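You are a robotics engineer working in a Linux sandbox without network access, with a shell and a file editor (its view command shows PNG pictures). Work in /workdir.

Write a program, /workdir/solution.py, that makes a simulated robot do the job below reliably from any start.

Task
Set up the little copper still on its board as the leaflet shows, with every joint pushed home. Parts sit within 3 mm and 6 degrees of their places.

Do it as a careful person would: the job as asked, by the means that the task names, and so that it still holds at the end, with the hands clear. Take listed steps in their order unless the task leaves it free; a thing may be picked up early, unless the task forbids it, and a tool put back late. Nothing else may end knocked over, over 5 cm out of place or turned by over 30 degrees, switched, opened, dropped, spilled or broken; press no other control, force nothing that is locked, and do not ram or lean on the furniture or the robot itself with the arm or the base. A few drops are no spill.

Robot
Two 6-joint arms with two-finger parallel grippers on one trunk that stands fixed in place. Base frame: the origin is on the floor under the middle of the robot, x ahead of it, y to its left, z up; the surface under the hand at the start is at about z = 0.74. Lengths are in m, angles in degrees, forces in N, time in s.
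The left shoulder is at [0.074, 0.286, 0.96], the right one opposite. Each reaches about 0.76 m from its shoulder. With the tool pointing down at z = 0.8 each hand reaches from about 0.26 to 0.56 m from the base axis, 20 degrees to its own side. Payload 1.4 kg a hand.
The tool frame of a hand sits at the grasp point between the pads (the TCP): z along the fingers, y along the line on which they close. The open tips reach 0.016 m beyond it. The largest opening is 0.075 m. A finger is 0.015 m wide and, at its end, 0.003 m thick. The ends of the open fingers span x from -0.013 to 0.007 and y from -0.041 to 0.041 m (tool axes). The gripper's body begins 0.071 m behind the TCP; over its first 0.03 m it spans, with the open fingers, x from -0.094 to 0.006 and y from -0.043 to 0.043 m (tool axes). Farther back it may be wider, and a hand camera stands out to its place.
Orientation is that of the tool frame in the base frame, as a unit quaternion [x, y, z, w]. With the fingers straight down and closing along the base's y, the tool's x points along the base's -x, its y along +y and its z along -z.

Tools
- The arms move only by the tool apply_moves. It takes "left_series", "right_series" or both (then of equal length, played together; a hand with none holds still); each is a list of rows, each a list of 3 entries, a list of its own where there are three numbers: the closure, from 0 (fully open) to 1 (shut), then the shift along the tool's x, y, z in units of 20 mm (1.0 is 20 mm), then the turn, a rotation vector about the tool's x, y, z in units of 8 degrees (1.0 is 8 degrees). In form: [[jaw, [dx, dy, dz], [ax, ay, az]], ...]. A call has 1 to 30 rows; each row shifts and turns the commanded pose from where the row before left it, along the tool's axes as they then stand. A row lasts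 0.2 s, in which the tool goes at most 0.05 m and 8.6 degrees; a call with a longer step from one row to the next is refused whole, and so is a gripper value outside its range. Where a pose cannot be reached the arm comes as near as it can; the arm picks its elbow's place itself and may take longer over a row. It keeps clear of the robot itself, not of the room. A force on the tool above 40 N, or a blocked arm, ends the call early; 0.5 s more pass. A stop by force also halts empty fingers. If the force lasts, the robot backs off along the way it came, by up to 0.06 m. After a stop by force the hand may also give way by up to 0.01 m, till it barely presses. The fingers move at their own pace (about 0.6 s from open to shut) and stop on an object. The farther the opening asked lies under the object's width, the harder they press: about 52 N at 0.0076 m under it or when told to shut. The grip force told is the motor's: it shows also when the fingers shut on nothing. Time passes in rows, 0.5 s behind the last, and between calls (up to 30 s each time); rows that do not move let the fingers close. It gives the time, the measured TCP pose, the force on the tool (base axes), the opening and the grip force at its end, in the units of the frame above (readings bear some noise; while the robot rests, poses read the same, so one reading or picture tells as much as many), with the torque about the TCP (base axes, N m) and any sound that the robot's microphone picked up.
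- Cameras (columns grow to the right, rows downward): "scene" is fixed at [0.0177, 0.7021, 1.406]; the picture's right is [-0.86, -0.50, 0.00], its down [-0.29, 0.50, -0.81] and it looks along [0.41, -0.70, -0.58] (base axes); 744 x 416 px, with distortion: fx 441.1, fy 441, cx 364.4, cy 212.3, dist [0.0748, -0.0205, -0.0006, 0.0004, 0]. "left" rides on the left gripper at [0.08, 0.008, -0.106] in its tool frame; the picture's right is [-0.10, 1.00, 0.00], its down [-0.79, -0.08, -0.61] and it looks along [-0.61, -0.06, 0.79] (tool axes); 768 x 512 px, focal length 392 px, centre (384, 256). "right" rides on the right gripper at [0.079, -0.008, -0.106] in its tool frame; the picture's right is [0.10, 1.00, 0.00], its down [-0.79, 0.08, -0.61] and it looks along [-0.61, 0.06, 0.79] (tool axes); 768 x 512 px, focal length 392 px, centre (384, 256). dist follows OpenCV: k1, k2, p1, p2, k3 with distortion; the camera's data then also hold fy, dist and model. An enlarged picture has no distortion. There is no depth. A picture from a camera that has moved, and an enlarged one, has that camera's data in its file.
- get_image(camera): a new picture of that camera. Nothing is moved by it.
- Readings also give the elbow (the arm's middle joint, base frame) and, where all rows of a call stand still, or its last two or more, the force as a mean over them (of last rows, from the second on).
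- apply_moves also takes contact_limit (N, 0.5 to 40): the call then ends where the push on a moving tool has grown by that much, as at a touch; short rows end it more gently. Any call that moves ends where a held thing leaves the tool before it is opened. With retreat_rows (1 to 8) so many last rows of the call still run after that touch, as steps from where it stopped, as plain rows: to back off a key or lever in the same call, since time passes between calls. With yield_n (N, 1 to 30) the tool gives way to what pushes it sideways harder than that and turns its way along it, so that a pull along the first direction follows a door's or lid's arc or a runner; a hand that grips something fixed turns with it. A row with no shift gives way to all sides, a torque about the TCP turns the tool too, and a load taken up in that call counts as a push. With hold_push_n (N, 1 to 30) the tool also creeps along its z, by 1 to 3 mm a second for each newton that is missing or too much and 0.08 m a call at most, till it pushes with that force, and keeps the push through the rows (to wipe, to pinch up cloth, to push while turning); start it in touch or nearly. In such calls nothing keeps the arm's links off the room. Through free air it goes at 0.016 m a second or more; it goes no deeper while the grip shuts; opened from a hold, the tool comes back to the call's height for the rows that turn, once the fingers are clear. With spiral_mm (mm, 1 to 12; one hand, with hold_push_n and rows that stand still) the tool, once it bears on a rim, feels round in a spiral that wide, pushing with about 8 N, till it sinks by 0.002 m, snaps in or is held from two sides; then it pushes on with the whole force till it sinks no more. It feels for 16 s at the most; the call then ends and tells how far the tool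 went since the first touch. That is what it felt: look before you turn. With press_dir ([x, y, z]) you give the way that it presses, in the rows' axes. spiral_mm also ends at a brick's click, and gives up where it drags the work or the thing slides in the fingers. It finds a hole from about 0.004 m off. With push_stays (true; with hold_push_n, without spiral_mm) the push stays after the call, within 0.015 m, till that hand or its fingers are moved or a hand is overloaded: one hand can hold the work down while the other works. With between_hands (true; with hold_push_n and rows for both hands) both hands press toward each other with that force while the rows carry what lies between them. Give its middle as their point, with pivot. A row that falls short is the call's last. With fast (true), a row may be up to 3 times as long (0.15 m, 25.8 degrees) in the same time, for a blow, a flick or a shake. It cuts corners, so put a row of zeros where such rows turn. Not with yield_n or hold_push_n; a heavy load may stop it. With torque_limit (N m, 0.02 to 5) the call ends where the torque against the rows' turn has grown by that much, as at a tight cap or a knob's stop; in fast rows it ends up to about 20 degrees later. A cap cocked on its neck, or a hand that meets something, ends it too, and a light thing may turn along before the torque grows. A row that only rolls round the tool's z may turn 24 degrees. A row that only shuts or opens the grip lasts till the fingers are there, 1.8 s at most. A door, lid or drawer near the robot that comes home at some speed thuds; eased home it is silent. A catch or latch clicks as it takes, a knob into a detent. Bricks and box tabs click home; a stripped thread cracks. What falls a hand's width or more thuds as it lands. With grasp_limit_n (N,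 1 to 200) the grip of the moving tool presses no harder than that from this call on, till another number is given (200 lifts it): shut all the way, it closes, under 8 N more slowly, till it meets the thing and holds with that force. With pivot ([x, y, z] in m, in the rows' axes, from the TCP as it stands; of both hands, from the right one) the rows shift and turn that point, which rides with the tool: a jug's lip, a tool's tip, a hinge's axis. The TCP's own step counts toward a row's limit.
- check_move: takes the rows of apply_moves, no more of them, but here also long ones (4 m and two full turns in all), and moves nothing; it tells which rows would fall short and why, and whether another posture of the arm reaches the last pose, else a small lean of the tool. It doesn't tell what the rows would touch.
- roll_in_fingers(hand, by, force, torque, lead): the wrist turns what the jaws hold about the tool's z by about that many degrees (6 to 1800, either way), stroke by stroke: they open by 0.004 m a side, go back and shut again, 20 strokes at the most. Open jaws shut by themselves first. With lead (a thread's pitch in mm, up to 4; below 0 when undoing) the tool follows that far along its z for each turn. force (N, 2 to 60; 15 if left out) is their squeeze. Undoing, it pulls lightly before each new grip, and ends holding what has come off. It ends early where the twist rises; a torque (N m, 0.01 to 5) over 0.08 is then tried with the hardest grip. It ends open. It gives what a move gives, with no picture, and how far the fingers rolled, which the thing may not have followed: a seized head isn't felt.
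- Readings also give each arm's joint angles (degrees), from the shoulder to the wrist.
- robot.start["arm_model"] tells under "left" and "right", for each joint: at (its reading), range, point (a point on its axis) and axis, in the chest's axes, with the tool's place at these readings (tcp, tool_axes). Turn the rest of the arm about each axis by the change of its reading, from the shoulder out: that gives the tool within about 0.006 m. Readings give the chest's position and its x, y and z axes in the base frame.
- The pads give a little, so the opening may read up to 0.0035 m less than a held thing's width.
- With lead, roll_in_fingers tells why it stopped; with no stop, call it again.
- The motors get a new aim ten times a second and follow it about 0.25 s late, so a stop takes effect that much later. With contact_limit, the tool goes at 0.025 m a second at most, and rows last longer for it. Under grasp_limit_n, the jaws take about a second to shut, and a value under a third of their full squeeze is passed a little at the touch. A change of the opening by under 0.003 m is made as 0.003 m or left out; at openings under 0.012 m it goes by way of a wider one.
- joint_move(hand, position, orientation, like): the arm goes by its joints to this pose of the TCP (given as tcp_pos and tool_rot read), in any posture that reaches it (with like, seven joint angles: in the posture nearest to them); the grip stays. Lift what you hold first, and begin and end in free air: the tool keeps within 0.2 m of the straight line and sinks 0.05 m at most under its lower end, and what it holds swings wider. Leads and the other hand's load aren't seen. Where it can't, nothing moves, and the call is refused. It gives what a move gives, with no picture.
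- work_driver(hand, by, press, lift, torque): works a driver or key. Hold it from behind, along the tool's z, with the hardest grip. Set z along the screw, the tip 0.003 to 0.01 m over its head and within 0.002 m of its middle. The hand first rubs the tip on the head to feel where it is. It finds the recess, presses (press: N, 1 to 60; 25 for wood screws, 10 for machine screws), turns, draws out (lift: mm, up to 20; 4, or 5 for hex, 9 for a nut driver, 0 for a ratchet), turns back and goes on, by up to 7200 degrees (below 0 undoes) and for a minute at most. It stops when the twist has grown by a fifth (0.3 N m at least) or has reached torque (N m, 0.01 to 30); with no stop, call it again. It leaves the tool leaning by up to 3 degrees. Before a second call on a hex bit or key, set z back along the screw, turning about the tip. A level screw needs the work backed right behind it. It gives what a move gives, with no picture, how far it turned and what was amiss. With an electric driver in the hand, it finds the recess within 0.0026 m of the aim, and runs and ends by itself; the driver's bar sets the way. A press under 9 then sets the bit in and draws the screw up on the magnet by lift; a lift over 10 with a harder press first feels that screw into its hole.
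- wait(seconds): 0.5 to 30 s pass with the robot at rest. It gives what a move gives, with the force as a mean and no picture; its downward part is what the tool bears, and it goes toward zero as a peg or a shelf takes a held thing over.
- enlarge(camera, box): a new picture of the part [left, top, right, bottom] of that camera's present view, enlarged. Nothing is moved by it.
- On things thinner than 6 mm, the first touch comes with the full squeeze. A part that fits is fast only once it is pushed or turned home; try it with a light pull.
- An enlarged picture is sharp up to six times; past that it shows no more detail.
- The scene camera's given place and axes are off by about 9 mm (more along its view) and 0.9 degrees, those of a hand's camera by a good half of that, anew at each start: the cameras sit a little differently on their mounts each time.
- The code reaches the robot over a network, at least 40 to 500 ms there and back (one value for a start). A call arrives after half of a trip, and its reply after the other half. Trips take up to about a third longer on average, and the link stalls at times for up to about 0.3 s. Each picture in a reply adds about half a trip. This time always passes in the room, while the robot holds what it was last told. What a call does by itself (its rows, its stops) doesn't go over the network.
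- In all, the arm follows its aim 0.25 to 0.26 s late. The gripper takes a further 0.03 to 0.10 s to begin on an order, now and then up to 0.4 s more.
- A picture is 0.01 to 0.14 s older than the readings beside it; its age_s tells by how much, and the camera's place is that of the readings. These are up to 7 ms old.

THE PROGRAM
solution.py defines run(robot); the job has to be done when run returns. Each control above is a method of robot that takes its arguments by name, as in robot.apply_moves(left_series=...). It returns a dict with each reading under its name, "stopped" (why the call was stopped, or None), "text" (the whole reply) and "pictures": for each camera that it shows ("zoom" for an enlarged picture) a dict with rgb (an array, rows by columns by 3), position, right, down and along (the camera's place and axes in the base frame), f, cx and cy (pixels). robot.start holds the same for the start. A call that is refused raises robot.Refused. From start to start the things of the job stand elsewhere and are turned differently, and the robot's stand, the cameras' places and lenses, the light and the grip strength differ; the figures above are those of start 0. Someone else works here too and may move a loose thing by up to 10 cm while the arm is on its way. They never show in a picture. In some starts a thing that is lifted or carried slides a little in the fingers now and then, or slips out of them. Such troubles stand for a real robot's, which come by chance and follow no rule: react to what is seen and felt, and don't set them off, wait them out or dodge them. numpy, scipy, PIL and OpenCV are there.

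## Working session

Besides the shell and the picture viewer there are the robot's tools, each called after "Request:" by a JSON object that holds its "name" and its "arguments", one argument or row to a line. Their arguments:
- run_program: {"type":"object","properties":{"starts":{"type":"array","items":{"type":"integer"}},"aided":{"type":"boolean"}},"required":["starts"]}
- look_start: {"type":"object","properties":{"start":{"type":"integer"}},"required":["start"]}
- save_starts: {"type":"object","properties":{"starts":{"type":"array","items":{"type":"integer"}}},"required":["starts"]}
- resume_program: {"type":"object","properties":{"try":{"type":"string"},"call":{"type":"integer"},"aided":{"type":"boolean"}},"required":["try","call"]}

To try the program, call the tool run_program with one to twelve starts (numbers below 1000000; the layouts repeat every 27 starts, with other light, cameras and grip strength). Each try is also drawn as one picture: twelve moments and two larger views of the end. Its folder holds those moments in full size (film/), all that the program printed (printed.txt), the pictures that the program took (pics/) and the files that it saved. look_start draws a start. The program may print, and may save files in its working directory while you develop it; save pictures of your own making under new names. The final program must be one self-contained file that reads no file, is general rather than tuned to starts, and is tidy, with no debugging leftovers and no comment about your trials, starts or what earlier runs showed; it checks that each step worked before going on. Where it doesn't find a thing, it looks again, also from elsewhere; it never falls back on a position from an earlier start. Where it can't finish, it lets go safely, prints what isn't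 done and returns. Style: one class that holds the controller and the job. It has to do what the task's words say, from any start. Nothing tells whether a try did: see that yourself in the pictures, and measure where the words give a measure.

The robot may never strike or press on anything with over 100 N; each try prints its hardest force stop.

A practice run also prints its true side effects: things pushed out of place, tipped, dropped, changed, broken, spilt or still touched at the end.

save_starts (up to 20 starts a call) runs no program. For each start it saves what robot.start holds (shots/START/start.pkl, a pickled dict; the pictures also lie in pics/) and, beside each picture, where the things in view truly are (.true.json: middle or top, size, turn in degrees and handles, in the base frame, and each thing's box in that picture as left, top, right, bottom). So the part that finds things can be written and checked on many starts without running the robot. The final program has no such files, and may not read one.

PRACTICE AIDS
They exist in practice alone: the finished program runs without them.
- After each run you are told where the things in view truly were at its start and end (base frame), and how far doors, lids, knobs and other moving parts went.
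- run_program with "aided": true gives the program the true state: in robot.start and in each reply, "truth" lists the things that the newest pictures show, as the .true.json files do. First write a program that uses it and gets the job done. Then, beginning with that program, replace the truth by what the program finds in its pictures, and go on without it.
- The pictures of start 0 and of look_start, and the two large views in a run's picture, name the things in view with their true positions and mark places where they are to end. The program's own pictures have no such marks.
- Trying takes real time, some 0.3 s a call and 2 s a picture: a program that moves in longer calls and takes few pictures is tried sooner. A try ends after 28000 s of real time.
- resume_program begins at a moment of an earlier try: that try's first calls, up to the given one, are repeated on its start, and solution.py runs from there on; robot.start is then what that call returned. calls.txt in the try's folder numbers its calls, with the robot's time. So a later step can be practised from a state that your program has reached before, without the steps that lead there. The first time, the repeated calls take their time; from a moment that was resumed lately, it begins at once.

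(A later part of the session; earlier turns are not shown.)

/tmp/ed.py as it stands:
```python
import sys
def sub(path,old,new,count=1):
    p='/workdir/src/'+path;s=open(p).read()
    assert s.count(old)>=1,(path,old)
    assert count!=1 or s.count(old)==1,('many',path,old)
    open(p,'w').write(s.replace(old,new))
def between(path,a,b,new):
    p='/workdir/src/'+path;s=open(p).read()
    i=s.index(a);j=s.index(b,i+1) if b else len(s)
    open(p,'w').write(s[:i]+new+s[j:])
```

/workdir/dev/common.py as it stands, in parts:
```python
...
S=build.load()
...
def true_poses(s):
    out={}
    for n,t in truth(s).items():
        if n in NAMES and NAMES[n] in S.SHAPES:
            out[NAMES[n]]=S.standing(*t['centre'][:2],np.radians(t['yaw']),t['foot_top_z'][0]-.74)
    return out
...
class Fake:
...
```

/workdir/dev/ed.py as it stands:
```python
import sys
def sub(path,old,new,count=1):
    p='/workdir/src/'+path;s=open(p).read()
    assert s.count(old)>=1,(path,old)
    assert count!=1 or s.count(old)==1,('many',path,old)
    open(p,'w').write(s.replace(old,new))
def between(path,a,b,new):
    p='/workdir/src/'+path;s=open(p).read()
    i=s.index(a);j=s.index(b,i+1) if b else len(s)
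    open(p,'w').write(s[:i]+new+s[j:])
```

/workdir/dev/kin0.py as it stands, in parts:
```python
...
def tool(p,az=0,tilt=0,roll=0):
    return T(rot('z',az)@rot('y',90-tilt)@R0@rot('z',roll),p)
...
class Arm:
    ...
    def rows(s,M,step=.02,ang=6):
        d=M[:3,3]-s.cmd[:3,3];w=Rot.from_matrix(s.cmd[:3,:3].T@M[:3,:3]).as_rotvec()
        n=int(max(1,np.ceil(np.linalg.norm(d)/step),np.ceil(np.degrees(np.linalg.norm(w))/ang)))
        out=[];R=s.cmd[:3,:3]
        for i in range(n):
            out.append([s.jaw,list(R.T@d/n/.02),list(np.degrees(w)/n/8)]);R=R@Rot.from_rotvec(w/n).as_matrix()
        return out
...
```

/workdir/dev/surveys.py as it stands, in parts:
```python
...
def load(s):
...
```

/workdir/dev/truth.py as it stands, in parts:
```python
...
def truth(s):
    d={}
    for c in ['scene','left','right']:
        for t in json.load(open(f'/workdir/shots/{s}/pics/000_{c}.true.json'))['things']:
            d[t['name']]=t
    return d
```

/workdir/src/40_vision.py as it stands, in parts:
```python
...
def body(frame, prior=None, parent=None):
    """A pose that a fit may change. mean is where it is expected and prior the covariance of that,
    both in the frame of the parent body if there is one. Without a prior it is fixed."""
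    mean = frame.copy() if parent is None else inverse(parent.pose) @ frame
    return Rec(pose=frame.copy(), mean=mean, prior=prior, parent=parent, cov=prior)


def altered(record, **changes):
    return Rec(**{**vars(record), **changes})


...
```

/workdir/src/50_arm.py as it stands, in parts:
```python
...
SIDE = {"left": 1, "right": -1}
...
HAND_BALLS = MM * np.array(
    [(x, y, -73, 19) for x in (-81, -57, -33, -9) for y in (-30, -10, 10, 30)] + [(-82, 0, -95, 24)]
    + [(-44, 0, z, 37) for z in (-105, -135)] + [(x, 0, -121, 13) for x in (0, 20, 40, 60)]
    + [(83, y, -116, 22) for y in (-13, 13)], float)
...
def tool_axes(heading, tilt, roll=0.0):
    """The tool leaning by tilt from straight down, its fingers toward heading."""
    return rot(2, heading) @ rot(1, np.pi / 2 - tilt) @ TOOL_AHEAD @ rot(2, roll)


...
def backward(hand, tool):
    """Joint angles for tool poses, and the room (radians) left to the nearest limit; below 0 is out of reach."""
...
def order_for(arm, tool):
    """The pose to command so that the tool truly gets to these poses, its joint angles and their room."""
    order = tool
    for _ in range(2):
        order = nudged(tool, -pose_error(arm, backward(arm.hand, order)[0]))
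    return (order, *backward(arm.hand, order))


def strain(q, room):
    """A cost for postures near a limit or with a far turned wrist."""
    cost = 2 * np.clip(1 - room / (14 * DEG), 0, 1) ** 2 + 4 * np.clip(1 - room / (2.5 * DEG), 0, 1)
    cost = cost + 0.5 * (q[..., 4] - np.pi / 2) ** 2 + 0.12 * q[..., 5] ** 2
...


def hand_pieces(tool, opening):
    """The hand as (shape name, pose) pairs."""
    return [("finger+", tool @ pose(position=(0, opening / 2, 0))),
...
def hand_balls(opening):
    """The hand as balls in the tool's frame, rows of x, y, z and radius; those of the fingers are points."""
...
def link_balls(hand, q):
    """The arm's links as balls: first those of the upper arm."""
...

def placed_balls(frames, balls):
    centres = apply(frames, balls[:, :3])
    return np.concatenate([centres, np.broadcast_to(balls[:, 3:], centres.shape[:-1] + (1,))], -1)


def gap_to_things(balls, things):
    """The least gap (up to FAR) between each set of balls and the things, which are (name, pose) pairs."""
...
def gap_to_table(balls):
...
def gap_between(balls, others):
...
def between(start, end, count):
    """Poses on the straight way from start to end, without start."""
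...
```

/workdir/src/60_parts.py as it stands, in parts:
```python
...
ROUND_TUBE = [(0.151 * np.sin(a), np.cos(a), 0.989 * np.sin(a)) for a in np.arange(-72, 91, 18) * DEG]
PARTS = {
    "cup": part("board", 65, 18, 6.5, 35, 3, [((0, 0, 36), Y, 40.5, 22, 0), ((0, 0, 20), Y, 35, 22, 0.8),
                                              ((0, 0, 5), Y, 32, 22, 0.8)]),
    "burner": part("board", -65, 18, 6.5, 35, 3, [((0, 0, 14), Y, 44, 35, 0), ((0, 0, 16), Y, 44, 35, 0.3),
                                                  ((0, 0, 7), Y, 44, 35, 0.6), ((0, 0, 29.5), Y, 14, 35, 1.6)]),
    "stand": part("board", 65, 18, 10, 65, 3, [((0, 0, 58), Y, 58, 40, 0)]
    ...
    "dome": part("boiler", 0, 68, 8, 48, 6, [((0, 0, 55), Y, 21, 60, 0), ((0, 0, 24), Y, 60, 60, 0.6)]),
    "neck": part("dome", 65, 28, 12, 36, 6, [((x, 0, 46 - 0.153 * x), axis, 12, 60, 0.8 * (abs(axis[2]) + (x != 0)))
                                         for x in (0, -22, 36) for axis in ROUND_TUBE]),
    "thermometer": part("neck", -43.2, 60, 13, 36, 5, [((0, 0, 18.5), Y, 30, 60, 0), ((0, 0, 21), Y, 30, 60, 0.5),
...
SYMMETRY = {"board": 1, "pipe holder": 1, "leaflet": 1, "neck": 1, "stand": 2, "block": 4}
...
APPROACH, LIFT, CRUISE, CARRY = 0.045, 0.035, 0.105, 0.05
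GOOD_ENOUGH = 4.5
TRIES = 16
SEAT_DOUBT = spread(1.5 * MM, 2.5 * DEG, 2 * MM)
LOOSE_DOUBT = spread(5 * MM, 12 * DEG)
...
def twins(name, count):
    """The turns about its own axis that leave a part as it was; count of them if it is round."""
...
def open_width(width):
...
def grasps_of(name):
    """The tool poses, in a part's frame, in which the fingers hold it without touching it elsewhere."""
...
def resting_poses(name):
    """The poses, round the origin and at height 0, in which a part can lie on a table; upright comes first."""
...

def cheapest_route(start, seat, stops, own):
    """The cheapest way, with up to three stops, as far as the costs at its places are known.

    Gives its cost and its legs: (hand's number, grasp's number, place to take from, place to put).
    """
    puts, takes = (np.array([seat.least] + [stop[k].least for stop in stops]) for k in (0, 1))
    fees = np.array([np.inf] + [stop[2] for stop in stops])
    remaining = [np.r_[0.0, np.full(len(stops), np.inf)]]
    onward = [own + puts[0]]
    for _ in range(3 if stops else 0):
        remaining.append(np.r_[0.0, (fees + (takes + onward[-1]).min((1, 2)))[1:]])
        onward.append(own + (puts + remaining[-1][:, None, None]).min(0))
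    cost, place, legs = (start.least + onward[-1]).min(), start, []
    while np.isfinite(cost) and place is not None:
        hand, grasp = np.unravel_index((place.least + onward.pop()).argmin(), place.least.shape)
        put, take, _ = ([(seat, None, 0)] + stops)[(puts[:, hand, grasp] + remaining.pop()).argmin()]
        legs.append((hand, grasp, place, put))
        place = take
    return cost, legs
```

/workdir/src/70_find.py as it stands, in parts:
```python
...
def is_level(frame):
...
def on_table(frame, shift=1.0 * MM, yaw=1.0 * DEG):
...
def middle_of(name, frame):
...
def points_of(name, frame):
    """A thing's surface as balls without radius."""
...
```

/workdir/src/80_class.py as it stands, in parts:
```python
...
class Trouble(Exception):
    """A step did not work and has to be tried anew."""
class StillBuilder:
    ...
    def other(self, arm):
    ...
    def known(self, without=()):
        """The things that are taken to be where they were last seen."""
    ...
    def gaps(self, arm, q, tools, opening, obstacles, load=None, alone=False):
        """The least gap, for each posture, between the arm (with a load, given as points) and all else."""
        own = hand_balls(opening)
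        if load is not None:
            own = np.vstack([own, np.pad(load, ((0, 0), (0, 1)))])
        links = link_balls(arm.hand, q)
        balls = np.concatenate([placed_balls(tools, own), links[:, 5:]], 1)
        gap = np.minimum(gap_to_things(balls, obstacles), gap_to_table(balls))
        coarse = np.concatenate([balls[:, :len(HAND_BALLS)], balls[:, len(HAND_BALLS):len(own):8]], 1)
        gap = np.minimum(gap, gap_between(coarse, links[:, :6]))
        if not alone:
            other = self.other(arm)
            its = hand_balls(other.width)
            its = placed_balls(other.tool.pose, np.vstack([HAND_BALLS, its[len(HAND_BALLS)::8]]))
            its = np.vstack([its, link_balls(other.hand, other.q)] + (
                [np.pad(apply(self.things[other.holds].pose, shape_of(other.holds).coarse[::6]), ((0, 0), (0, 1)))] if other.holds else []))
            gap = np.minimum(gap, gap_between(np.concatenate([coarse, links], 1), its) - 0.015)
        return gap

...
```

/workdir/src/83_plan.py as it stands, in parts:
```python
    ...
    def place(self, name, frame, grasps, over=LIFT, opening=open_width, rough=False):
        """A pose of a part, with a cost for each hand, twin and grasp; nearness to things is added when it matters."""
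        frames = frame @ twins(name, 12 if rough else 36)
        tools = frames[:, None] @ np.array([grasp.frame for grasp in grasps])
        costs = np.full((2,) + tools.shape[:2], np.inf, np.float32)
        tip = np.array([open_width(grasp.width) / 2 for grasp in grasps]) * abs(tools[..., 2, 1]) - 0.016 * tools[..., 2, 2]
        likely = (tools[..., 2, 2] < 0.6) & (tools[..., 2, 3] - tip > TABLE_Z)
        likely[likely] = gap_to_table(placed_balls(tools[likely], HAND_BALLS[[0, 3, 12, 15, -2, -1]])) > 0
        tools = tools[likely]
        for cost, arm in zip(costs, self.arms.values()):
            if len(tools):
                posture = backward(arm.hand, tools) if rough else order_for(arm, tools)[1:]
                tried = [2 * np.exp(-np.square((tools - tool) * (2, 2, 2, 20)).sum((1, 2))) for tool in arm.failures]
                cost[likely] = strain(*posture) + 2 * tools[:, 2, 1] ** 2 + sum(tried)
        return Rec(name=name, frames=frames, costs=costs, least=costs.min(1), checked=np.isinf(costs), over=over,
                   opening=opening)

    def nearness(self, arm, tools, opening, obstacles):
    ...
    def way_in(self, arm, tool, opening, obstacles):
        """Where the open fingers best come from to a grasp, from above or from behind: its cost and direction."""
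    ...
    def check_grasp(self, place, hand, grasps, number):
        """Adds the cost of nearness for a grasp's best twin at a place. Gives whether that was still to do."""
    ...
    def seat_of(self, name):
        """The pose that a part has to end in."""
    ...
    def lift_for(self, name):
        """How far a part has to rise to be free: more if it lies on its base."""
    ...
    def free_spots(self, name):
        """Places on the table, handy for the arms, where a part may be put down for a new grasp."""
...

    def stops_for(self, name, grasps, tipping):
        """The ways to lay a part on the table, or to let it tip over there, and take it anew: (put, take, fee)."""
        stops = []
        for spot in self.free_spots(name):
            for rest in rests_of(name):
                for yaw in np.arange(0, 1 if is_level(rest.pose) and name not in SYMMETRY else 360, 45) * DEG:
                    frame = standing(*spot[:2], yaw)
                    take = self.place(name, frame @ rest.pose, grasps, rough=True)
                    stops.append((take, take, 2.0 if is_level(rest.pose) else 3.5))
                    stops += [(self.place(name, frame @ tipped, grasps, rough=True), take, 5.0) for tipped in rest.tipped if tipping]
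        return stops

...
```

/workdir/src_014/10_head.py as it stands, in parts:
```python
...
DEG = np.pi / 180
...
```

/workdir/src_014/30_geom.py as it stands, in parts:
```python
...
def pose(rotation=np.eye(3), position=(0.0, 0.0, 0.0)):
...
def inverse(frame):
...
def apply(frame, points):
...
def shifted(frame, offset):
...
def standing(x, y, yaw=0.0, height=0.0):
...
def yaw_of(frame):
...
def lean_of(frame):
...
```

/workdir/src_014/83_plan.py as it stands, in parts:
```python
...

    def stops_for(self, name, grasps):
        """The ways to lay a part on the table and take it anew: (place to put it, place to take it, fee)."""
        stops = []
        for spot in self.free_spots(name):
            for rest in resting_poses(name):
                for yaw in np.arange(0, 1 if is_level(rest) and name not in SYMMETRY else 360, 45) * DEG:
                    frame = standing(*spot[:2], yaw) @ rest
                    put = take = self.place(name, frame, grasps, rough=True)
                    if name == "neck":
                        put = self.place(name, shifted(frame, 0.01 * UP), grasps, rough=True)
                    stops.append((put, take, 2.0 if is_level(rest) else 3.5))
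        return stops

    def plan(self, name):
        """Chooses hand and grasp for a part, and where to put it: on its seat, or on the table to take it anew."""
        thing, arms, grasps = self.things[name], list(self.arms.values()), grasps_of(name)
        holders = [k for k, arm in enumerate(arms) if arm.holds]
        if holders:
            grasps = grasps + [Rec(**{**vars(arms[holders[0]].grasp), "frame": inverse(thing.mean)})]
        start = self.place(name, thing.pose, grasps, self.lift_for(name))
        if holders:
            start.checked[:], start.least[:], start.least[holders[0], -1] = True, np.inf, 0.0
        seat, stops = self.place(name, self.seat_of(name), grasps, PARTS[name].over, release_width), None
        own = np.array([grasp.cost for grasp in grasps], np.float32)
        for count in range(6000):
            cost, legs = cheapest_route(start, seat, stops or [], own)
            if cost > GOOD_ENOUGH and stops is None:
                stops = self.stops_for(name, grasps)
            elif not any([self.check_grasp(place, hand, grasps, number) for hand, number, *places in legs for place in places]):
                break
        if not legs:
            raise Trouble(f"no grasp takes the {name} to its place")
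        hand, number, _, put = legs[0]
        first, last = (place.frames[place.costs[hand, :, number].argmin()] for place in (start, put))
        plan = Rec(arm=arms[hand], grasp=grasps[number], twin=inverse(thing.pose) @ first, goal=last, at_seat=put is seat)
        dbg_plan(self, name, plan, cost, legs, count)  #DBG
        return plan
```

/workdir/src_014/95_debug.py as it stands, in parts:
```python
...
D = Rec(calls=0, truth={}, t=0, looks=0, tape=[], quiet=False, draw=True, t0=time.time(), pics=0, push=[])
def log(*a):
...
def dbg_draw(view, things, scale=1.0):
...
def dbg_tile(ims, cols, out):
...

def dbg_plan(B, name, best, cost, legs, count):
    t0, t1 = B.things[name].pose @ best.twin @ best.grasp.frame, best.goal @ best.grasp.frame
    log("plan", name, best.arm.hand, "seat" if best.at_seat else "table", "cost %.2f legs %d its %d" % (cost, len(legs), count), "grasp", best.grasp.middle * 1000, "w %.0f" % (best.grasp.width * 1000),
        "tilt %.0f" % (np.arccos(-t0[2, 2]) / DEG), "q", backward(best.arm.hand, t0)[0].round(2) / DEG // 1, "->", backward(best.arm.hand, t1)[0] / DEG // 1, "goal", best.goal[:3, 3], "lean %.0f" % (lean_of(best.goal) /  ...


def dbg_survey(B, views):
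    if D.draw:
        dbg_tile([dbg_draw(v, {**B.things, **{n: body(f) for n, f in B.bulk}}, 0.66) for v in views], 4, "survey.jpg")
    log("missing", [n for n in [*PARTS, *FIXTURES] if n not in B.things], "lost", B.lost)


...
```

```bash
cd /workdir/dev; cat > /tmp/e1.py <<'EOF'
from ed import *
between('60_parts.py','def cheapest_route',None,'''def cheapest_route(start, seat, stops, own):
    """The cheapest way, with up to three stops, as far as the costs at its places are known.

    Gives its cost and its legs: (hand's number, grasp's number, place to take from, place to put).
    """
    places = [seat, *stops]
    least, fees = np.array([place.least for place in places]), np.array([stop.fee for stop in stops])
    remaining, onward = [np.r_[0.0, fees + np.inf]], [own + seat.least]
    for _ in range(3 if stops else 0):
        remaining.append(np.r_[0.0, fees + (least[1:] + onward[-1]).min((1, 2))])
        onward.append(own + (least + remaining[-1][:, None, None]).min(0))
    cost, place, legs = (start.least + onward[-1]).min(), start, []
    while np.isfinite(cost) and place is not seat:
        hand, grasp = np.unravel_index((place.least + onward.pop()).argmin(), place.least.shape)
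        legs.append((hand, grasp, place, places[(least[:, hand, grasp] + remaining.pop()).argmin()]))
        place = legs[-1][-1]
    return cost, legs
''')
sub('60_parts.py','GOOD_ENOUGH = 4.5\n','GOOD_ENOUGH = 4.5\nFEES = {"upright": 2.0, "lying": 3.5, "hand-over": 2.5}\n')
sub('50_arm.py','def placed_balls(','''def arm_balls(hand, q, tool, opening, every):
    """A whole arm as balls, with only some of the fingers' points."""
    fingers = hand_balls(opening)[len(HAND_BALLS)::every]
    return np.vstack([placed_balls(tool, np.vstack([HAND_BALLS, fingers])), link_balls(hand, q)])


def placed_balls(''')
between('80_class.py','            its = hand_balls(other.width)','            gap = np.minimum(gap, gap_between(np.concatenate([coarse','''            its = arm_balls(other.hand, other.q, other.tool.pose, other.width, 8)
            if other.holds:
                its = np.vstack([its, points_of(other.holds, self.things[other.holds].pose)[::6]])
''')
sub('83_plan.py','''                cost[likely] = strain(*posture) + 2 * tools[:, 2, 1] ** 2 + sum(tried)
''','''                roll = abs(posture[0][:, 5] - arm.q[5]) * bool(arm.holds)
                cost[likely] = strain(*posture) + 2 * tools[:, 2, 1] ** 2 + 0.1 * roll + sum(tried)
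''')
sub('83_plan.py','''                   opening=opening)
''','''                   opening=opening, fee=FEES["upright" if is_level(frame) else "lying"])
''')
between('83_plan.py','    def stops_for',None,'''    def stops_for(self, name, grasps):
        """The places in which a part may be laid on the table to be taken anew."""
        return [self.place(name, standing(*spot[:2], yaw) @ rest, grasps, rough=True)
                for spot in self.free_spots(name) for rest in resting_poses(name)
                for yaw in np.arange(0, 1 if is_level(rest) and name not in SYMMETRY else 360, 45) * DEG]

    def route(self, start, seat, stops, grasps, own, limit):
        """The cheapest route and its cost; what it rests on is checked, unless that cost is over the limit."""
        for _ in range(4000):
            cost, legs = cheapest_route(start, seat, stops, own)
            if cost > limit or not any([self.check_grasp(place, hand, grasps, number)
                                        for hand, number, *places in legs for place in places]):
                return cost, legs
        return np.inf, []

    def meeting_cost(self, name, frame, arms, tools, grasps):
        """A cost for the nearness of two hands that are on one part in the air, to each other and to all else."""
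        obstacles, widths = self.obstacles([name]), [open_width(grasp.width) for grasp in grasps]
        balls = [arm_balls(arm.hand, backward(arm.hand, tool)[0], tool, width, 3) for arm, tool, width in zip(arms, tools, widths)]
        apart = gap_between(*balls)
        balls = np.vstack(balls + [points_of(name, frame)])
        if apart < 0.012 or min(gap_to_things(balls, obstacles), gap_to_table(balls)) < 0.025:
            return np.inf
        return np.interp(apart, (0.012, 0.035), (1.5, 0)) + sum(
            self.way_in(arms[k], tools[k], widths[k], obstacles + [(name, frame)] + hand_pieces(tools[1 - k], widths[1 - k]))[0]
            for k in (0, 1))

    def hand_over(self, hand, start, seat, grasps, own, limit):
        """Of many random ways to pass a part from a hand to the other in the air, the cheapest under a limit."""
        name, count, uniform, best = start.name, 30000, self.random.uniform, Rec(cost=limit, hand=None)
        arms, ends = list(self.arms.values())[::1 - 2 * hand], [(start, hand), (seat, 1 - hand)]
        odds = [np.exp(-np.float64(own + place.least[k])) for place, k in ends]
        if not all(map(np.sum, odds)):
            return best
        numbers = np.array([self.random.choice(len(grasps), count, p=chance / chance.sum()) for chance in odds]).T
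        holds, turns = np.array([grasp.frame for grasp in grasps])[numbers], self.random.choice(twins(name, 12), count)
        axes = tool_axes(SIDE[arms[0].hand] * uniform(-1.9, 0.3, count), uniform(0, 1.8, count), uniform(-2, 2, count))
        frames = pose(axes, uniform((0.28, -0.2, 0.82), (0.52, 0.2, 1.0), (count, 3))) @ inverse(holds[:, 0])
        tools = np.stack([frames @ holds[:, 0], frames @ turns @ holds[:, 1]], 1)
        in_air = FEES["hand-over"] + 5 * (tools[:, 0, 2, 3] - 0.82) + sum(
            0.5 * strain(*backward(arm.hand, tools[:, k])) for k, arm in enumerate(arms))

        def total(k):
            return in_air[k] + sum(own[n] + place.least[side, n] for (place, side), n in zip(ends, numbers[k].T))

        for k in np.argsort(total(np.arange(count)))[:1500]:
            if total(k) < best.cost:
                in_air[k] += self.meeting_cost(name, frames[k], arms, tools[k], [grasps[n] for n in numbers[k]])
            while total(k) < best.cost:
                if not any([self.check_grasp(place, side, grasps, n) for (place, side), n in zip(ends, numbers[k])]):
                    onward = Rec(arm=arms[1], grasp=grasps[numbers[k, 1]], twin=turns[k])
                    best = Rec(cost=total(k), hand=hand, number=numbers[k, 0], goal=frames[k], to="hand", onward=onward)
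        return best

    def plan(self, name):
        """Chooses hand and grasp for a part, and where it goes: to its seat, or to the table or the other hand first."""
        thing, arms, grasps = self.things[name], list(self.arms.values()), grasps_of(name)
        holders = [k for k, arm in enumerate(arms) if arm.holds]
        if holders:
            grasps = grasps + [altered(arms[holders[0]].grasp, frame=inverse(thing.mean))]
        start = self.place(name, thing.pose, grasps, self.lift_for(name))
        if holders:
            start.checked[:], start.least[:], start.least[holders[0], -1] = True, np.inf, 0.0
        seat = self.place(name, self.seat_of(name), grasps, PARTS[name].over, release_width)
        own = np.array([grasp.cost for grasp in grasps], np.float32)
        best, (cost, legs) = Rec(cost=np.inf, hand=None), self.route(start, seat, [], grasps, own, GOOD_ENOUGH)
        if cost > GOOD_ENOUGH:
            for hand in (0, 1):
                best = min(best, self.hand_over(hand, start, seat, grasps, own, best.cost), key=lambda plan: plan.cost)
            cost, legs = self.route(start, seat, self.stops_for(name, grasps), grasps, own, best.cost)
        if cost < best.cost:
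            hand, number, _, put = legs[0]
            best = Rec(cost=cost, hand=hand, number=number, goal=put.frames[put.costs[hand, :, number].argmin()],
                       to="seat" if put is seat else "table")
        if best.hand is None:
            raise Trouble(f"no grasp takes the {name} to its place")
        best.arm, best.grasp = arms[best.hand], grasps[best.number]
        best.twin = inverse(thing.pose) @ start.frames[start.costs[best.hand, :, best.number].argmin()]
        dbg_plan(self, name, best, cost, legs)  #DBG
        return best
''')
between('95_debug.py','def dbg_plan','def dbg_survey','''def dbg_plan(B, name, best, cost, legs):
    t0, t1 = B.things[name].pose @ best.twin @ best.grasp.frame, best.goal @ best.grasp.frame
    log("plan", name, best.arm.hand, best.to, "cost %.2f (route %.2f legs %d)" % (best.cost, cost, len(legs)), "grasp", best.grasp.middle * 1000, "w %.0f" % (best.grasp.width * 1000), "pad", apply(inverse(best.grasp.frame), best.grasp.middle[None])[0] * 1000,
        "tilt %.0f" % (np.arccos(-t0[2, 2]) / DEG), "q", backward(best.arm.hand, t0)[0].round(2) / DEG // 1, "->", backward(best.arm.hand, t1)[0] / DEG // 1, "goal", best.goal[:3, 3], "lean %.0f" % (lean_of(best.goal) / DEG))


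def dbg_examined(B, views, find):
    D.looks += 1
    log("examined", find.name, "%.2f/%.0f" % (find.support, find.length), "picture", D.looks, middle_of(find.name, find.pose) * 1000, "lean %.0f" % (lean_of(find.pose) / DEG), D.truth.get(find.name, {}).get("centre"), D.truth.get(find.name, {}).get("tilt"))
    if D.draw and views:
        dbg_tile([dbg_draw(v, {**B.known(), find.name: body(find.pose)}) for v in views[:6]], 2, "look%03d.jpg" % D.looks)


''')
EOF
python3 /tmp/e1.py
cat > t_plan.py <<'EOF'
from common import *
S.D.quiet=True
def scene(s):
    B=S.StillBuilder(Fake(s));T=true_poses(s);B.searching=False
    if os.path.exists('/workdir/dev/T%d.pkl'%s): T=pickle.load(open('/workdir/dev/T%d.pkl'%s,'rb'))
    B.things={n:S.on_table(M) for n,M in T.items() if n in S.PARTS or n in S.FIXTURES};B.bulk+=[('leaflet',T['leaflet'])] if 'leaflet' in T else []
    return B
def route(B,n,show=False):
    out=[];t=time.time()
    S.dbg_plan=lambda B,name,best,cost,legs:out.append('%s%s%.1f'%(best.arm.hand[0],{'seat':'','table':'T','hand':'H'}[best.to],best.cost)+('(%.0f)'%(S.lean_of(best.goal)/S.DEG) if best.to!='seat' else ''))
    for k in range(5):
        try: p=B.plan(n)
        except S.Trouble as e: out.append('FAIL');break
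        B.things[n]=S.on_table(p.goal)
        if p.to!='table': break
    return '>'.join(out)+(' [%.0fs]'%(time.time()-t) if time.time()-t>4 else '')
if __name__=='__main__':
  for s in map(int,sys.argv[1:]):
    B=scene(s);line=[]
    for n in S.PARTS:
        if n in B.things: line.append(n[:4]+' '+route(B,n))
        B.things[n]=S.on_table(B.seat_of(n))
    print(s,'; '.join(line),flush=True)
EOF
(OMP_NUM_THREADS=1 timeout 550 python3 t_plan.py 2 11 12 0 1 3 4 5 6 7 > /tmp/p1.txt 2>&1 &) ; OMP_NUM_THREADS=1 timeout 550 python3 t_plan.py 16 19 8 9 10 13 14 15 17 18 > /tmp/p2.txt 2>&1; sleep 20; cat /tmp/p1.txt /tmp/p2.txt
```

```text
2 cup r0.3; burn l1.9 [5s]; stan r0.3; furn r0.6; tub r0.8; boil l1.1; worm r1.2; siev l0.5; dome l1.3; neck FAIL [12s]; ther r1.6 [4s]
11 cup r0.3; burn l1.5 [8s]; stan r0.4; furn l0.6; tub r0.7; boil l1.2; worm r1.3; siev l0.5; dome r1.2; neck r16.4; ther l0.9
12 cup r0.3; burn l3.3; stan r0.6; furn r0.6 [4s]; tub r1.2; boil l1.3; worm l1.4; siev l0.5; dome l1.4; neck lH8.4(70); ther r0.8
0 cup r0.3; burn l1.9 [4s]; stan r0.8; furn r0.6; tub r0.7; boil l1.1; worm r1.3; siev l0.5; dome l1.2; neck r0.6; ther r1.3
1 cup r0.3; burn r1.4 [8s]; stan r0.3; furn r0.6; tub r0.8; boil l1.4; worm r1.1; siev l0.6; dome r1.6; neck r0.3; ther r0.7
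3 cup r0.3; burn r1.5 [11s]; stan r0.5; furn l0.6; tub r0.8; boil l1.2; worm r1.3; siev l0.5; dome l1.5; neck r0.7; ther r0.8
4 cup r0.3; burn r1.9 [5s]; stan r0.7; furn l0.7; tub r0.7; boil l1.5; worm r1.1; siev l0.6; dome r1.5; neck r1.8; ther r1.2
5 cup r0.3; burn l1.6 [9s]; stan l0.7; furn l0.6; tub r0.7; boil l1.1; worm r1.1; siev l0.5; dome l1.2; neck r1.0; ther r1.7 [5s]
6 cup r0.3; burn l1.5 [5s]; stan l1.1; furn l0.6; tub r0.8; boil l1.1; worm l1.1; siev l0.6; dome l1.2; neck r1.0; ther r4.8
7 cup r0.3; burn r1.7 [7s]; stan r0.5; furn r0.6; tub r0.7; boil l1.0; worm r1.0; siev l0.7; dome l1.2; neck r0.4; ther r1.6 [4s]
16 cup r0.3; burn l1.5 [6s]; stan FAIL [9s]; furn l0.6; tub r0.9; boil l1.1; worm r1.2; siev l0.5; dome l1.3; neck FAIL [12s]; ther r0.7
19 cup r0.3; burn l1.6 [5s]; stan r0.3; furn l0.7; tub r1.4; boil r1.2; worm r1.1; siev l0.5; dome l1.4; neck r7.6; ther r0.7
8 cup r0.3; burn l1.4 [5s]; stan r0.6; furn l0.6; tub r0.9; boil l1.3; worm r2.2 [5s]; siev l0.5; dome r1.3; neck r0.8; ther r0.7
9 cup r0.3; burn l1.7 [6s]; stan r1.3; furn r0.6; tub r0.9; boil l1.3; worm r1.3; siev l0.6; dome l1.4; neck l3.5; ther r0.8
10 cup r0.3; burn l1.7 [7s]; stan r1.0; furn l0.6; tub r0.7; boil l1.4; worm r1.0; siev r0.5; dome l1.4; neck r3.7; ther r0.7
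13 cup r0.4; burn l1.5 [9s]; stan r0.3; furn l0.6; tub r0.7; boil l1.2; worm r1.0; siev l0.5; dome l1.3; neck r0.3; ther r0.8
14 cup r0.3; burn l1.5 [6s]; stan r0.5; furn l0.6; tub r0.7; boil l1.1; worm r1.0; siev l1.3; dome l2.2 [7s]; neck r0.5; ther r0.7
15 cup r0.3; burn l1.5 [5s]; stan r0.6; furn l0.6; tub r1.0; boil l1.1; worm r1.1; siev l0.5; dome l1.2; neck r0.9; ther l0.8
17 cup r0.3; burn r1.4 [6s]; stan r2.3; furn r0.6; tub r0.9; boil l1.4; worm r1.3; siev r0.6; dome l1.4; neck r5.1; ther r1.7
18 cup r0.4; burn l1.5 [6s]; stan r0.5; furn r0.6 [4s]; tub l1.2; boil l1.2; worm r1.1; siev l0.5; dome l1.3; neck r0.6; ther r0.7
```

```bash
cd /workdir/dev; cat > t_ho.py <<'EOF'
from t_plan import *
for s in map(int,sys.argv[1:]):
    B=scene(s)
    for n in list(S.PARTS)[:9]: B.things[n]=S.on_table(B.seat_of(n))
    n='neck';g=S.grasps_of(n);own=np.array([x.cost for x in g])
    st=B.place(n,B.things[n].pose,g,S.LIFT);se=B.place(n,B.seat_of(n),g,S.PARTS[n].over,S.release_width)
    print(s,'start',B.things[n].pose[:3,3],S.yaw_of(B.things[n].pose)/S.DEG,'seat',B.seat_of(n)[:3,3],S.yaw_of(B.seat_of(n))/S.DEG,len(g))
    for nm,p in(('start',st),('seat',se)):
        for h in(0,1):
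            a=np.isfinite(p.least[h]).sum()
            for k in np.flatnonzero(np.isfinite(p.least[h])): B.check_grasp(p,h,g,k)
            c=own+p.least[h];ok=np.flatnonzero(c<4)
            print('  ',nm,h,'reach',a,'free',np.isfinite(c).sum(),'cheap',len(ok),'min %.1f'%c.min(),'x',[int(sum(abs(g[k].middle[0]*1000-x)<1 for k in ok)) for x in(-22,0,36)], 'zdir',np.array([g[k].frame[:3,2] for k in ok]).min(0) if len(ok) else '',np.array([g[k].frame[:3,2] for k in ok]).max(0) if len(ok) else '')
    for h in (0,1):
        res=[];orig=B.meeting_cost
        def mc(name,frame,arms,tools,grasps):
            w=[S.open_width(x.width) for x in grasps]
            balls=[S.arm_balls(a.hand,S.backward(a.hand,t)[0],t,ww,3) for a,t,ww in zip(arms,tools,w)]
            c=orig(name,frame,arms,tools,grasps);res.append((S.gap_between(*balls),c));return c
        B.meeting_cost=mc;t=time.time();b=B.hand_over(h,st,se,g,own,np.inf);del B.meeting_cost
        res=np.array(res).reshape(-1,2);print('  hand',h,'tried',len(res),'apart>12',(res[:,0]>.012).sum(),'>0',(res[:,0]>0).sum(),'finite',np.isfinite(res[:,1]).sum(),'best',b.cost,'%.1fs'%(time.time()-t))
EOF
(OMP_NUM_THREADS=1 python3 t_ho.py 2 11 12 > /tmp/p1.txt 2>&1 &) ; OMP_NUM_THREADS=1 python3 t_ho.py 16 19 17 > /tmp/p2.txt 2>&1; sleep 15; cat /tmp/p1.txt /tmp/p2.txt
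```

```text
2 start [ 0.5  -0.41  0.75] 146.0 seat [ 0.43 -0.04  0.9 ] 25.999999999999996 4051
   start 0 reach 0 free 0 cheap 0 min inf x [0, 0, 0] zdir  
   start 1 reach 526 free 487 cheap 408 min 0.1 x [98, 154, 156] zdir [-0.87 -0.81 -1.  ] [ 0.24  0.73 -0.3 ]
   seat 0 reach 776 free 663 cheap 320 min 0.9 x [55, 159, 106] zdir [-0.59 -0.95 -0.95] [ 0.87  0.   -0.29]
   seat 1 reach 469 free 387 cheap 260 min 0.2 x [48, 112, 100] zdir [ 0.06 -0.67 -0.98] [ 1.    0.78 -0.  ]
  hand 0 tried 0 apart>12 0 >0 0 finite 0 best inf 0.0s
  hand 1 tried 1500 apart>12 2 >0 7 finite 0 best inf 2.5s
11 start [ 0.49 -0.41  0.75] -169.0 seat [ 0.36 -0.04  0.9 ] 83.00000000000003 4051
   start 0 reach 0 free 0 cheap 0 min inf x [0, 0, 0] zdir  
   start 1 reach 517 free 477 cheap 407 min 0.1 x [99, 155, 153] zdir [-0.87 -0.58 -1.  ] [ 0.24  0.81 -0.3 ]
   seat 0 reach 711 free 611 cheap 383 min 0.4 x [80, 160, 143] zdir [-0.99 -0.95 -0.98] [0.24 0.29 0.  ]
   seat 1 reach 557 free 470 cheap 306 min 0.3 x [59, 133, 114] zdir [-0.35 -0.91 -0.98] [ 0.98  0.37 -0.17]
  hand 0 tried 0 apart>12 0 >0 0 finite 0 best inf 0.0s
  hand 1 tried 1500 apart>12 0 >0 2 finite 0 best inf 2.5s
12 start [ 0.47 -0.28  0.75] -172.0 seat [ 0.52 -0.05  0.9 ] 0.9999999999999978 4051
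   start 0 reach 306 free 179 cheap 75 min 2.5 x [10, 35, 30] zdir [-0.83  0.38 -0.7 ] [-0.18  0.81 -0.17]
   start 1 reach 559 free 481 cheap 410 min 0.1 x [92, 162, 156] zdir [-0.87 -0.81 -1.  ] [ 0.24  0.66 -0.3 ]
   seat 0 reach 413 free 336 cheap 140 min 0.7 x [29, 67, 44] zdir [-0.01 -0.91 -0.82] [ 1.  0. -0.]
   seat 1 reach 428 free 349 cheap 190 min 0.4 x [40, 84, 66] zdir [-0.01 -0.37 -0.94] [ 1.    0.85 -0.  ]
  hand 0 tried 1500 apart>12 33 >0 211 finite 14 best 8.620846315940968 2.7s
  hand 1 tried 1500 apart>12 3 >0 19 finite 1 best 6.9888984281293824 2.5s
16 start [ 0.64 -0.29  0.75] 146.0 seat [ 0.47 -0.03  0.9 ] -7.9999999999999964 4051
   start 0 reach 0 free 0 cheap 0 min inf x [0, 0, 0] zdir  
   start 1 reach 380 free 356 cheap 273 min 0.3 x [66, 106, 101] zdir [-0.87 -0.92 -0.94] [ 0.06  0.38 -0.17]
   seat 0 reach 430 free 349 cheap 182 min 0.5 x [37, 83, 62] zdir [-0.01 -0.85 -0.89] [ 1.    0.37 -0.  ]
   seat 1 reach 503 free 436 cheap 240 min 0.5 x [53, 104, 83] zdir [-0.18 -0.29 -0.95] [ 1.    0.91 -0.  ]
  hand 0 tried 0 apart>12 0 >0 0 finite 0 best inf 0.0s
  hand 1 tried 1500 apart>12 3 >0 29 finite 0 best inf 2.5s
19 start [ 0.34 -0.41  0.75] 179.0 seat [ 0.4  -0.07  0.9 ] 42.99999999999999 4051
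   start 0 reach 76 free 28 cheap 0 min 4.4 x [0, 0, 0] zdir  
   start 1 reach 631 free 466 cheap 353 min 0.1 x [96, 175, 82] zdir [-0.87 -0.81 -1.  ] [ 0.5   0.81 -0.39]
   seat 0 reach 839 free 748 cheap 417 min 1.1 x [79, 198, 140] zdir [-0.86 -0.95 -0.95] [ 0.77 -0.16 -0.22]
   seat 1 reach 493 free 408 cheap 289 min 0.2 x [56, 123, 110] zdir [ 0.01 -0.78 -0.98] [ 1.    0.74 -0.  ]
  hand 0 tried 1226 apart>12 50 >0 808 finite 13 best 10.847654179190217 2.3s
  hand 1 tried 1500 apart>12 0 >0 1 finite 0 best inf 2.5s
17 start [ 0.33 -0.49  0.75] -177.0 seat [ 0.47 -0.    0.9 ] 79.0 4051
   start 0 reach 0 free 0 cheap 0 min inf x [0, 0, 0] zdir  
   start 1 reach 662 free 496 cheap 390 min 0.1 x [94, 152, 144] zdir [-0.87 -0.59 -1.  ] [ 0.5   0.81 -0.46]
   seat 0 reach 853 free 760 cheap 410 min 0.9 x [78, 184, 148] zdir [-0.94 -0.95 -0.95] [ 0.24  0.   -0.06]
   seat 1 reach 502 free 448 cheap 224 min 0.5 x [46, 101, 77] zdir [-0.18 -0.91 -0.94] [ 1.    0.29 -0.  ]
  hand 0 tried 0 apart>12 0 >0 0 finite 0 best inf 0.0s
  hand 1 tried 1500 apart>12 0 >0 9 finite 0 best inf 2.5s
```

```bash
cd /workdir/dev; cat > /tmp/e1.py <<'EOF'
from ed import *
between('83_plan.py','    def hand_over(','        axes = tool_axes(SIDE[arms[0].hand]','''    def pairs_apart(self, name, grasps, ends, own):
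        """Random pairs of grasps, cheap at the two ends, that leave room for two hands; and the second's twins."""
        odds = [np.exp(-0.7 * np.float64(own + place.least[hand])) for place, hand in ends]
        if not all(map(np.sum, odds)):
            return [], []
        numbers = np.array([self.random.choice(len(grasps), 6000, p=chance / chance.sum()) for chance in odds]).T
        holds, turns = np.array([grasp.frame for grasp in grasps])[numbers], self.random.choice(twins(name, 12), len(numbers))
        balls = np.vstack([HAND_BALLS, hand_balls(0.03)[len(HAND_BALLS)::24]])
        apart = gap_between(*(np.float32(placed_balls(tools, balls)) for tools in (holds[:, 0], turns @ holds[:, 1]))) > 0.018
        return numbers[apart], turns[apart]

    def hand_over(self, hand, start, seat, grasps, own, limit):
        """Of many random ways to pass a part from a hand to the other in the air, the cheapest under a limit."""
        name, count, uniform, best = start.name, 30000, self.random.uniform, Rec(cost=limit, hand=None)
        arms, ends = list(self.arms.values())[::1 - 2 * hand], [(start, hand), (seat, 1 - hand)]
        numbers, turns = self.pairs_apart(name, grasps, ends, own)
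        if not len(numbers):
            return best
        chosen = self.random.integers(len(numbers), size=count)
        numbers, turns = numbers[chosen], turns[chosen]
        holds = np.array([grasp.frame for grasp in grasps])[numbers]
''')
sub('60_parts.py','for x in (0, -22, 36) for axis in ROUND_TUBE]),','for x in (0, -22, 24, 46) for axis in ROUND_TUBE]),')
sub('60_parts.py','0.8 * (abs(axis[2]) + (x != 0))','0.8 * abs(axis[2]) + abs(x) / 40')
EOF
python3 /tmp/e1.py; sed -i 's/for x in(-22,0,36)/for x in(-22,0,24,46)/' t_ho.py
(OMP_NUM_THREADS=1 python3 t_ho.py 2 11 12 > /tmp/p1.txt 2>&1 &) ; OMP_NUM_THREADS=1 python3 t_ho.py 16 19 17 > /tmp/p2.txt 2>&1; sleep 15; cat /tmp/p1.txt /tmp/p2.txt | grep -v reach
```

```text
2 start [ 0.5  -0.41  0.75] 146.0 seat [ 0.43 -0.04  0.9 ] 25.999999999999996 5314
  hand 0 tried 0 apart>12 0 >0 0 finite 0 best inf 0.0s
  hand 1 tried 229 apart>12 216 >0 227 finite 48 best 7.443428458550622 1.8s
11 start [ 0.49 -0.41  0.75] -169.0 seat [ 0.36 -0.04  0.9 ] 83.00000000000003 5314
  hand 0 tried 0 apart>12 0 >0 0 finite 0 best inf 0.0s
  hand 1 tried 218 apart>12 136 >0 203 finite 14 best 9.096132892367821 1.0s
12 start [ 0.47 -0.28  0.75] -172.0 seat [ 0.52 -0.05  0.9 ] 0.9999999999999978 5314
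  hand 0 tried 184 apart>12 182 >0 184 finite 67 best 8.21443409855027 1.4s
  hand 1 tried 186 apart>12 180 >0 186 finite 63 best 6.534353936083164 1.5s
16 start [ 0.64 -0.29  0.75] 146.0 seat [ 0.47 -0.03  0.9 ] -7.9999999999999964 5314
  hand 0 tried 0 apart>12 0 >0 0 finite 0 best inf 0.0s
  hand 1 tried 243 apart>12 226 >0 243 finite 49 best 6.582067143103699 1.7s
19 start [ 0.34 -0.41  0.75] 179.0 seat [ 0.4  -0.07  0.9 ] 42.99999999999999 5314
  hand 0 tried 296 apart>12 227 >0 296 finite 59 best 10.442116347843914 1.7s
  hand 1 tried 171 apart>12 85 >0 139 finite 15 best 9.004276177303264 1.0s
17 start [ 0.33 -0.49  0.75] -177.0 seat [ 0.47 -0.    0.9 ] 79.0 5314
  hand 0 tried 0 apart>12 0 >0 0 finite 0 best inf 0.0s
  hand 1 tried 144 apart>12 73 >0 131 finite 16 best 8.614195655025117 0.8s
```

```bash
cd /workdir/dev; cat > t_ho2.py <<'EOF'
from t_plan import *
for s in map(int,sys.argv[1:]):
    B=scene(s)
    for n in list(S.PARTS)[:9]: B.things[n]=S.on_table(B.seat_of(n))
    n='neck';g=S.grasps_of(n);own=np.array([x.cost for x in g])
    st=B.place(n,B.things[n].pose,g,S.LIFT);se=B.place(n,B.seat_of(n),g,S.PARTS[n].over,S.release_width)
    A=list(B.arms.values())
    def room(a,T,h): return S.backward(a.hand,S.shifted(T,np.outer((0,h),S.UP)))[1].min()/S.DEG
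    c,legs=B.route(st,se,[],g,own,1e3)
    if legs:
        h,k,_,_=legs[0];print(s,'direct %.1f'%c,h,'own %.1f start %.1f seat %.1f'%(own[k],st.least[h,k],se.least[h,k]),'room %.1f %.1f'%(room(A[h],st.frames[0]@g[k].frame,.035),room(A[h],se.frames[0]@g[k].frame,.036)),g[k].middle*1000,g[k].frame[:3,2])
    for h in (0,1):
        b=B.hand_over(h,st,se,g,own,np.inf)
        if b.hand is None: continue
        k=b.number;j=[id(x) for x in g].index(id(b.onward.grasp));T=[b.goal@g[i].frame for i in(k,j)];arms=[A[h],A[1-h]]
        balls=[S.arm_balls(a.hand,S.backward(a.hand,t)[0],t,.028,3) for a,t in zip(arms,T)]
        print(s,'  H %.1f'%b.cost,h,'own %.1f %.1f start %.1f seat %.1f'%(own[k],own[j],st.least[h,k],se.least[1-h,j]),'meet %.1f'%B.meeting_cost(n,b.goal,arms,T,[g[k],g[j]]),'gap %.0f'%(1000*S.gap_between(*balls)),'rooms %.0f %.0f %.0f %.0f'%(room(A[h],st.frames[0]@g[k].frame,.035),room(arms[0],T[0],0),room(arms[1],T[1],0),room(A[1-h],se.frames[0]@g[j].frame,.036)),'x',g[k].middle[0]*1000,g[j].middle[0]*1000,g[k].frame[:3,2],g[j].frame[:3,2],b.goal[:3,3],'lean %.0f'%(S.lean_of(b.goal)/S.DEG))
EOF
(OMP_NUM_THREADS=1 python3 t_ho2.py 2 11 12 9 > /tmp/p1.txt 2>&1 &) ; OMP_NUM_THREADS=1 python3 t_ho2.py 16 19 17 10 > /tmp/p2.txt 2>&1; sleep 8; cat /tmp/p1.txt /tmp/p2.txt | grep -v reach
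```

```text
2   H 7.5 1 own 1.1 1.0 start 0.1 seat 1.5 meet 0.9 gap 27 rooms 36 39 17 12 x 24.0 -22.0 [-0.64  0.   -0.77] [ 0.77  0.   -0.64] [0.31 0.13 0.83] lean 18
11   H 8.9 1 own 0.3 1.9 start 0.5 seat 1.2 meet 1.3 gap 23 rooms 19 16 32 39 x 0.0 46.0 [ 0.01  0.31 -0.95] [-0.72 -0.46 -0.52] [ 0.54 -0.12  0.95] lean 38
12   H 8.5 0 own 1.6 1.2 start 1.3 seat 0.5 meet 0.7 gap 29 rooms 11 35 16 30 x 24.0 -22.0 [-0.72  0.46 -0.52] [ 0.87  0.   -0.5 ] [ 0.39 -0.02  0.89] lean 52
12   H 6.5 1 own 1.6 0.8 start 0.1 seat 0.7 meet 0.3 gap 44 rooms 24 16 20 22 x 46.0 -22.0 [-0.77  0.   -0.64] [ 0.87  0.   -0.5 ] [0.4  0.14 0.9 ] lean 37
9 direct 3.2 0 own 1.1 start 0.6 seat 1.6 room 11.8 10.4 [-22.     0.    49.37] [-0.86  0.2  -0.48]
9   H 10.0 0 own 1.8 1.0 start 1.6 seat 0.9 meet 1.7 gap 16 rooms 20 22 18 16 x 24.0 -22.0 [-0.5   0.73 -0.46] [ 0.77  0.   -0.64] [ 0.35 -0.03  0.84] lean 38
9   H 7.8 1 own 0.6 0.9 start 0.1 seat 1.0 meet 1.6 gap 17 rooms 13 18 14 16 x -22.0 24.0 [ 0.5   0.   -0.87] [-0.87  0.   -0.5 ] [ 0.41 -0.05  0.96] lean 73
16   H 6.7 1 own 1.7 1.1 start 0.5 seat 0.4 meet 0.3 gap 43 rooms 30 33 14 19 x 46.0 -22.0 [-0.87  0.   -0.5 ] [ 0.64  0.   -0.77] [0.33 0.22 0.8 ] lean 13
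19 direct 7.7 1 own 2.0 start 3.3 seat 2.4 room 7.3 13.4 [46.    0.   38.96] [ 0.16 -0.78 -0.6 ]
19   H 10.7 0 own 2.5 1.0 start 3.2 seat 0.3 meet 0.5 gap 43 rooms 10 26 23 16 x 46.0 -22.0 [ 0.06  0.95 -0.32] [ 0.98  0.   -0.17] [0.32 0.14 0.92] lean 74
19   H 9.5 1 own 0.5 2.2 start 0.4 seat 2.0 meet 1.1 gap 23 rooms 34 27 20 26 x 0.0 46.0 [ 0.01  0.31 -0.95] [ 0.16 -0.78 -0.6 ] [0.39 0.2  0.89] lean 48
17 direct 5.2 1 own 1.2 start 2.8 seat 1.2 room 4.9 12.4 [24.    0.   42.33] [ 0.06 -0.58 -0.81]
17   H 8.1 1 own 0.8 1.7 start 0.2 seat 1.6 meet 0.4 gap 33 rooms 14 22 28 10 x -22.0 46.0 [ 0.34  0.   -0.94] [-0.87  0.   -0.5 ] [0.52 0.11 0.93] lean 46
10 direct 3.7 1 own 0.6 start 1.8 seat 1.3 room 10.4 13.3 [ 0.  0. 46.] [-0.28 -0.58 -0.76]
10   H 7.7 1 own 0.6 1.7 start 0.2 seat 1.1 meet 0.4 gap 39 rooms 16 14 21 23 x -22.0 46.0 [ 0.5   0.   -0.87] [-0.86 -0.2  -0.48] [0.51 0.17 0.94] lean 57
```

```bash
cd /workdir/dev; cat > t_st.py <<'EOF'
from t_plan import *
s=16;B=scene(s);n='stand'
print({k:(v.pose[:2,3].round(3).tolist(),round(S.yaw_of(v.pose)/S.DEG)) for k,v in B.things.items()});print({k:(np.round(v[:2,3],3).tolist(),round(S.yaw_of(v)/S.DEG)) for k,v in true_poses(s).items()})
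for m in list(S.PARTS)[:2]: B.things[m]=S.on_table(B.seat_of(m))
g=S.grasps_of(n);st=B.place(n,B.things[n].pose,g,S.LIFT)
for h in(0,1):
    a=np.isfinite(st.least[h]).sum()
    for k in np.flatnonzero(np.isfinite(st.least[h])):
        while B.check_grasp(st,h,g,k): pass
    print(h,a,np.isfinite(st.least[h]).sum(),st.least[h].min())
EOF
python3 t_st.py
```

```text
{'board': ([0.475, -0.034], -8), 'burner': ([0.413, 0.186], -138), 'furnace': ([0.394, 0.382], 166), 'boiler': ([0.563, 0.319], -126), 'sieve': ([0.543, 0.467], -116), 'dome': ([0.564, 0.121], -43), 'cup': ([0.33, -0.308], 168), 'stand': ([0.684, 0.006], -79), 'tub': ([0.515, -0.476], 95), 'worm': ([0.363, -0.198], -37), 'neck': ([0.636, -0.294], 146), 'thermometer': ([0.505, -0.344], -133), 'block': ([0.43, -0.425], -90), 'pipe holder': ([0.637, -0.295], 146)}
{'board': ([0.475, -0.034], -8), 'burner': ([0.413, 0.186], -138), 'furnace': ([0.394, 0.382], 166), 'boiler': ([0.563, 0.319], -126), 'sieve': ([0.543, 0.467], -116), 'dome': ([0.564, 0.121], -43), 'cup': ([0.33, -0.308], 168), 'stand': ([0.684, 0.006], -79), 'tub': ([0.515, -0.476], 95), 'worm': ([0.363, -0.198], -37), 'neck': ([0.636, -0.294], 146), 'thermometer': ([0.505, -0.344], -133), 'block': ([0.43, -0.425], -90), 'pipe holder': ([0.637, -0.295], 146)}
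0 94 0 inf
1 128 0 inf
```

```bash
cd /workdir/dev; cat >> t_st.py <<'EOF'
print(B.bulk[-1][0],B.bulk[-1][1][:3,3],S.yaw_of(B.bulk[-1][1])/S.DEG)
st=B.place(n,B.things[n].pose,g,S.LIFT);rows=[]
for h,a in enumerate(B.arms.values()):
    for t,k in zip(*np.nonzero(np.isfinite(st.costs[h]))):
        T=st.frames[t]@g[k].frame;Ts=S.shifted(T,np.outer((0,.5,1),.035*S.UP));_,q,room=S.order_for(a,Ts)
        gs={o[0]:B.gaps(a,q,Ts,g[k].width,[o],alone=True).min() for o in B.obstacles([n])};w=min(gs,key=gs.get)
        rows.append((room.min()/S.DEG,h,g[k].middle*1000,g[k].width,T[:3,2].round(2),w,round(gs[w]*1000),round(B.gaps(a,q,Ts,g[k].width,[],alone=True).min()*1000),B.way_in(a,T,S.open_width(g[k].width),B.obstacles())[0]))
rows.sort(key=lambda r:-r[0])
for r in rows[:6]+rows[40:200:12]: print(*r)
EOF
python3 t_st.py | tail -21; ls ../shots/16/pics
```

```text
leaflet [0.85 0.01 0.74] -96.0
20.756480504586033 1 [-17. -22.  58.] 0.012 [0.86 0.52 0.  ] cup -10 9 inf
20.756480504586033 1 [17. 22. 58.] 0.012 [0.86 0.52 0.  ] cup -10 9 inf
20.753396177512187 0 [ 17. -22.  58.] 0.012 [ 0.66 -0.75  0.  ] board -8 9 inf
20.753396177512165 0 [-17.  22.  58.] 0.012 [ 0.66 -0.75  0.  ] board -8 9 inf
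20.720677534912266 1 [-17. -22.  58.] 0.012 [0.63 0.78 0.  ] cup -38 9 inf
20.720677534912266 1 [17. 22. 58.] 0.012 [0.63 0.78 0.  ] cup -38 9 inf
20.1872864845143 0 [ 17. -22.  58.] 0.012 [ 0.78 -0.63  0.  ] cup -15 9 inf
20.023978043776825 1 [17. 22. 58.] 0.012 [0.48 0.87 0.  ] cup -23 9 inf
19.87678347174866 1 [-17. -22.  58.] 0.012 [0.75 0.66 0.  ] cup -36 9 inf
19.62247366174637 0 [ 17. -22.  58.] 0.012 [ 0.95 -0.33  0.  ] cup -16 9 inf
19.379080676189833 1 [-17. -22.  58.] 0.012 [0.48 0.87 0.  ] cup -24 9 inf
19.195860842461766 0 [ 17. -22.  58.] 0.012 [ 0.87 -0.48  0.  ] cup -18 9 inf
18.82831893653697 1 [-17. -22.  58.] 0.012 [ 0.99 -0.16  0.  ] burner -30 9 inf
18.458928652367167 0 [-17. -22.  58.] 0.012 [ 0.95 -0.33  0.  ] cup -23 9 inf
18.13851968131279 1 [ 17. -22.  58.] 0.012 [0.86 0.52 0.  ] cup -38 9 inf
17.00321324498656 1 [-17. -22.  58.] 0.012 [0.33 0.95 0.  ] cup -25 9 inf
16.31949176291053 0 [-17. -22.  58.] 0.012 [1.   0.02 0.  ] cup -37 9 inf
15.84068810372821 1 [-17.  22.  58.] 0.012 [ 0.95 -0.33  0.  ] cup -31 9 inf
11.725450219870792 0 [ 17. -22.  58.] 0.012 [1.   0.02 0.  ] cup -38 9 inf
10.568379531361257 0 [-17. -22.  58.] 0.012 [0.98 0.19 0.  ] cup -38 9 inf
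000_left.json
000_left.png
000_left.true.json
000_right.json
000_right.png
000_right.true.json
000_scene.json
000_scene.png
000_scene.true.json
```

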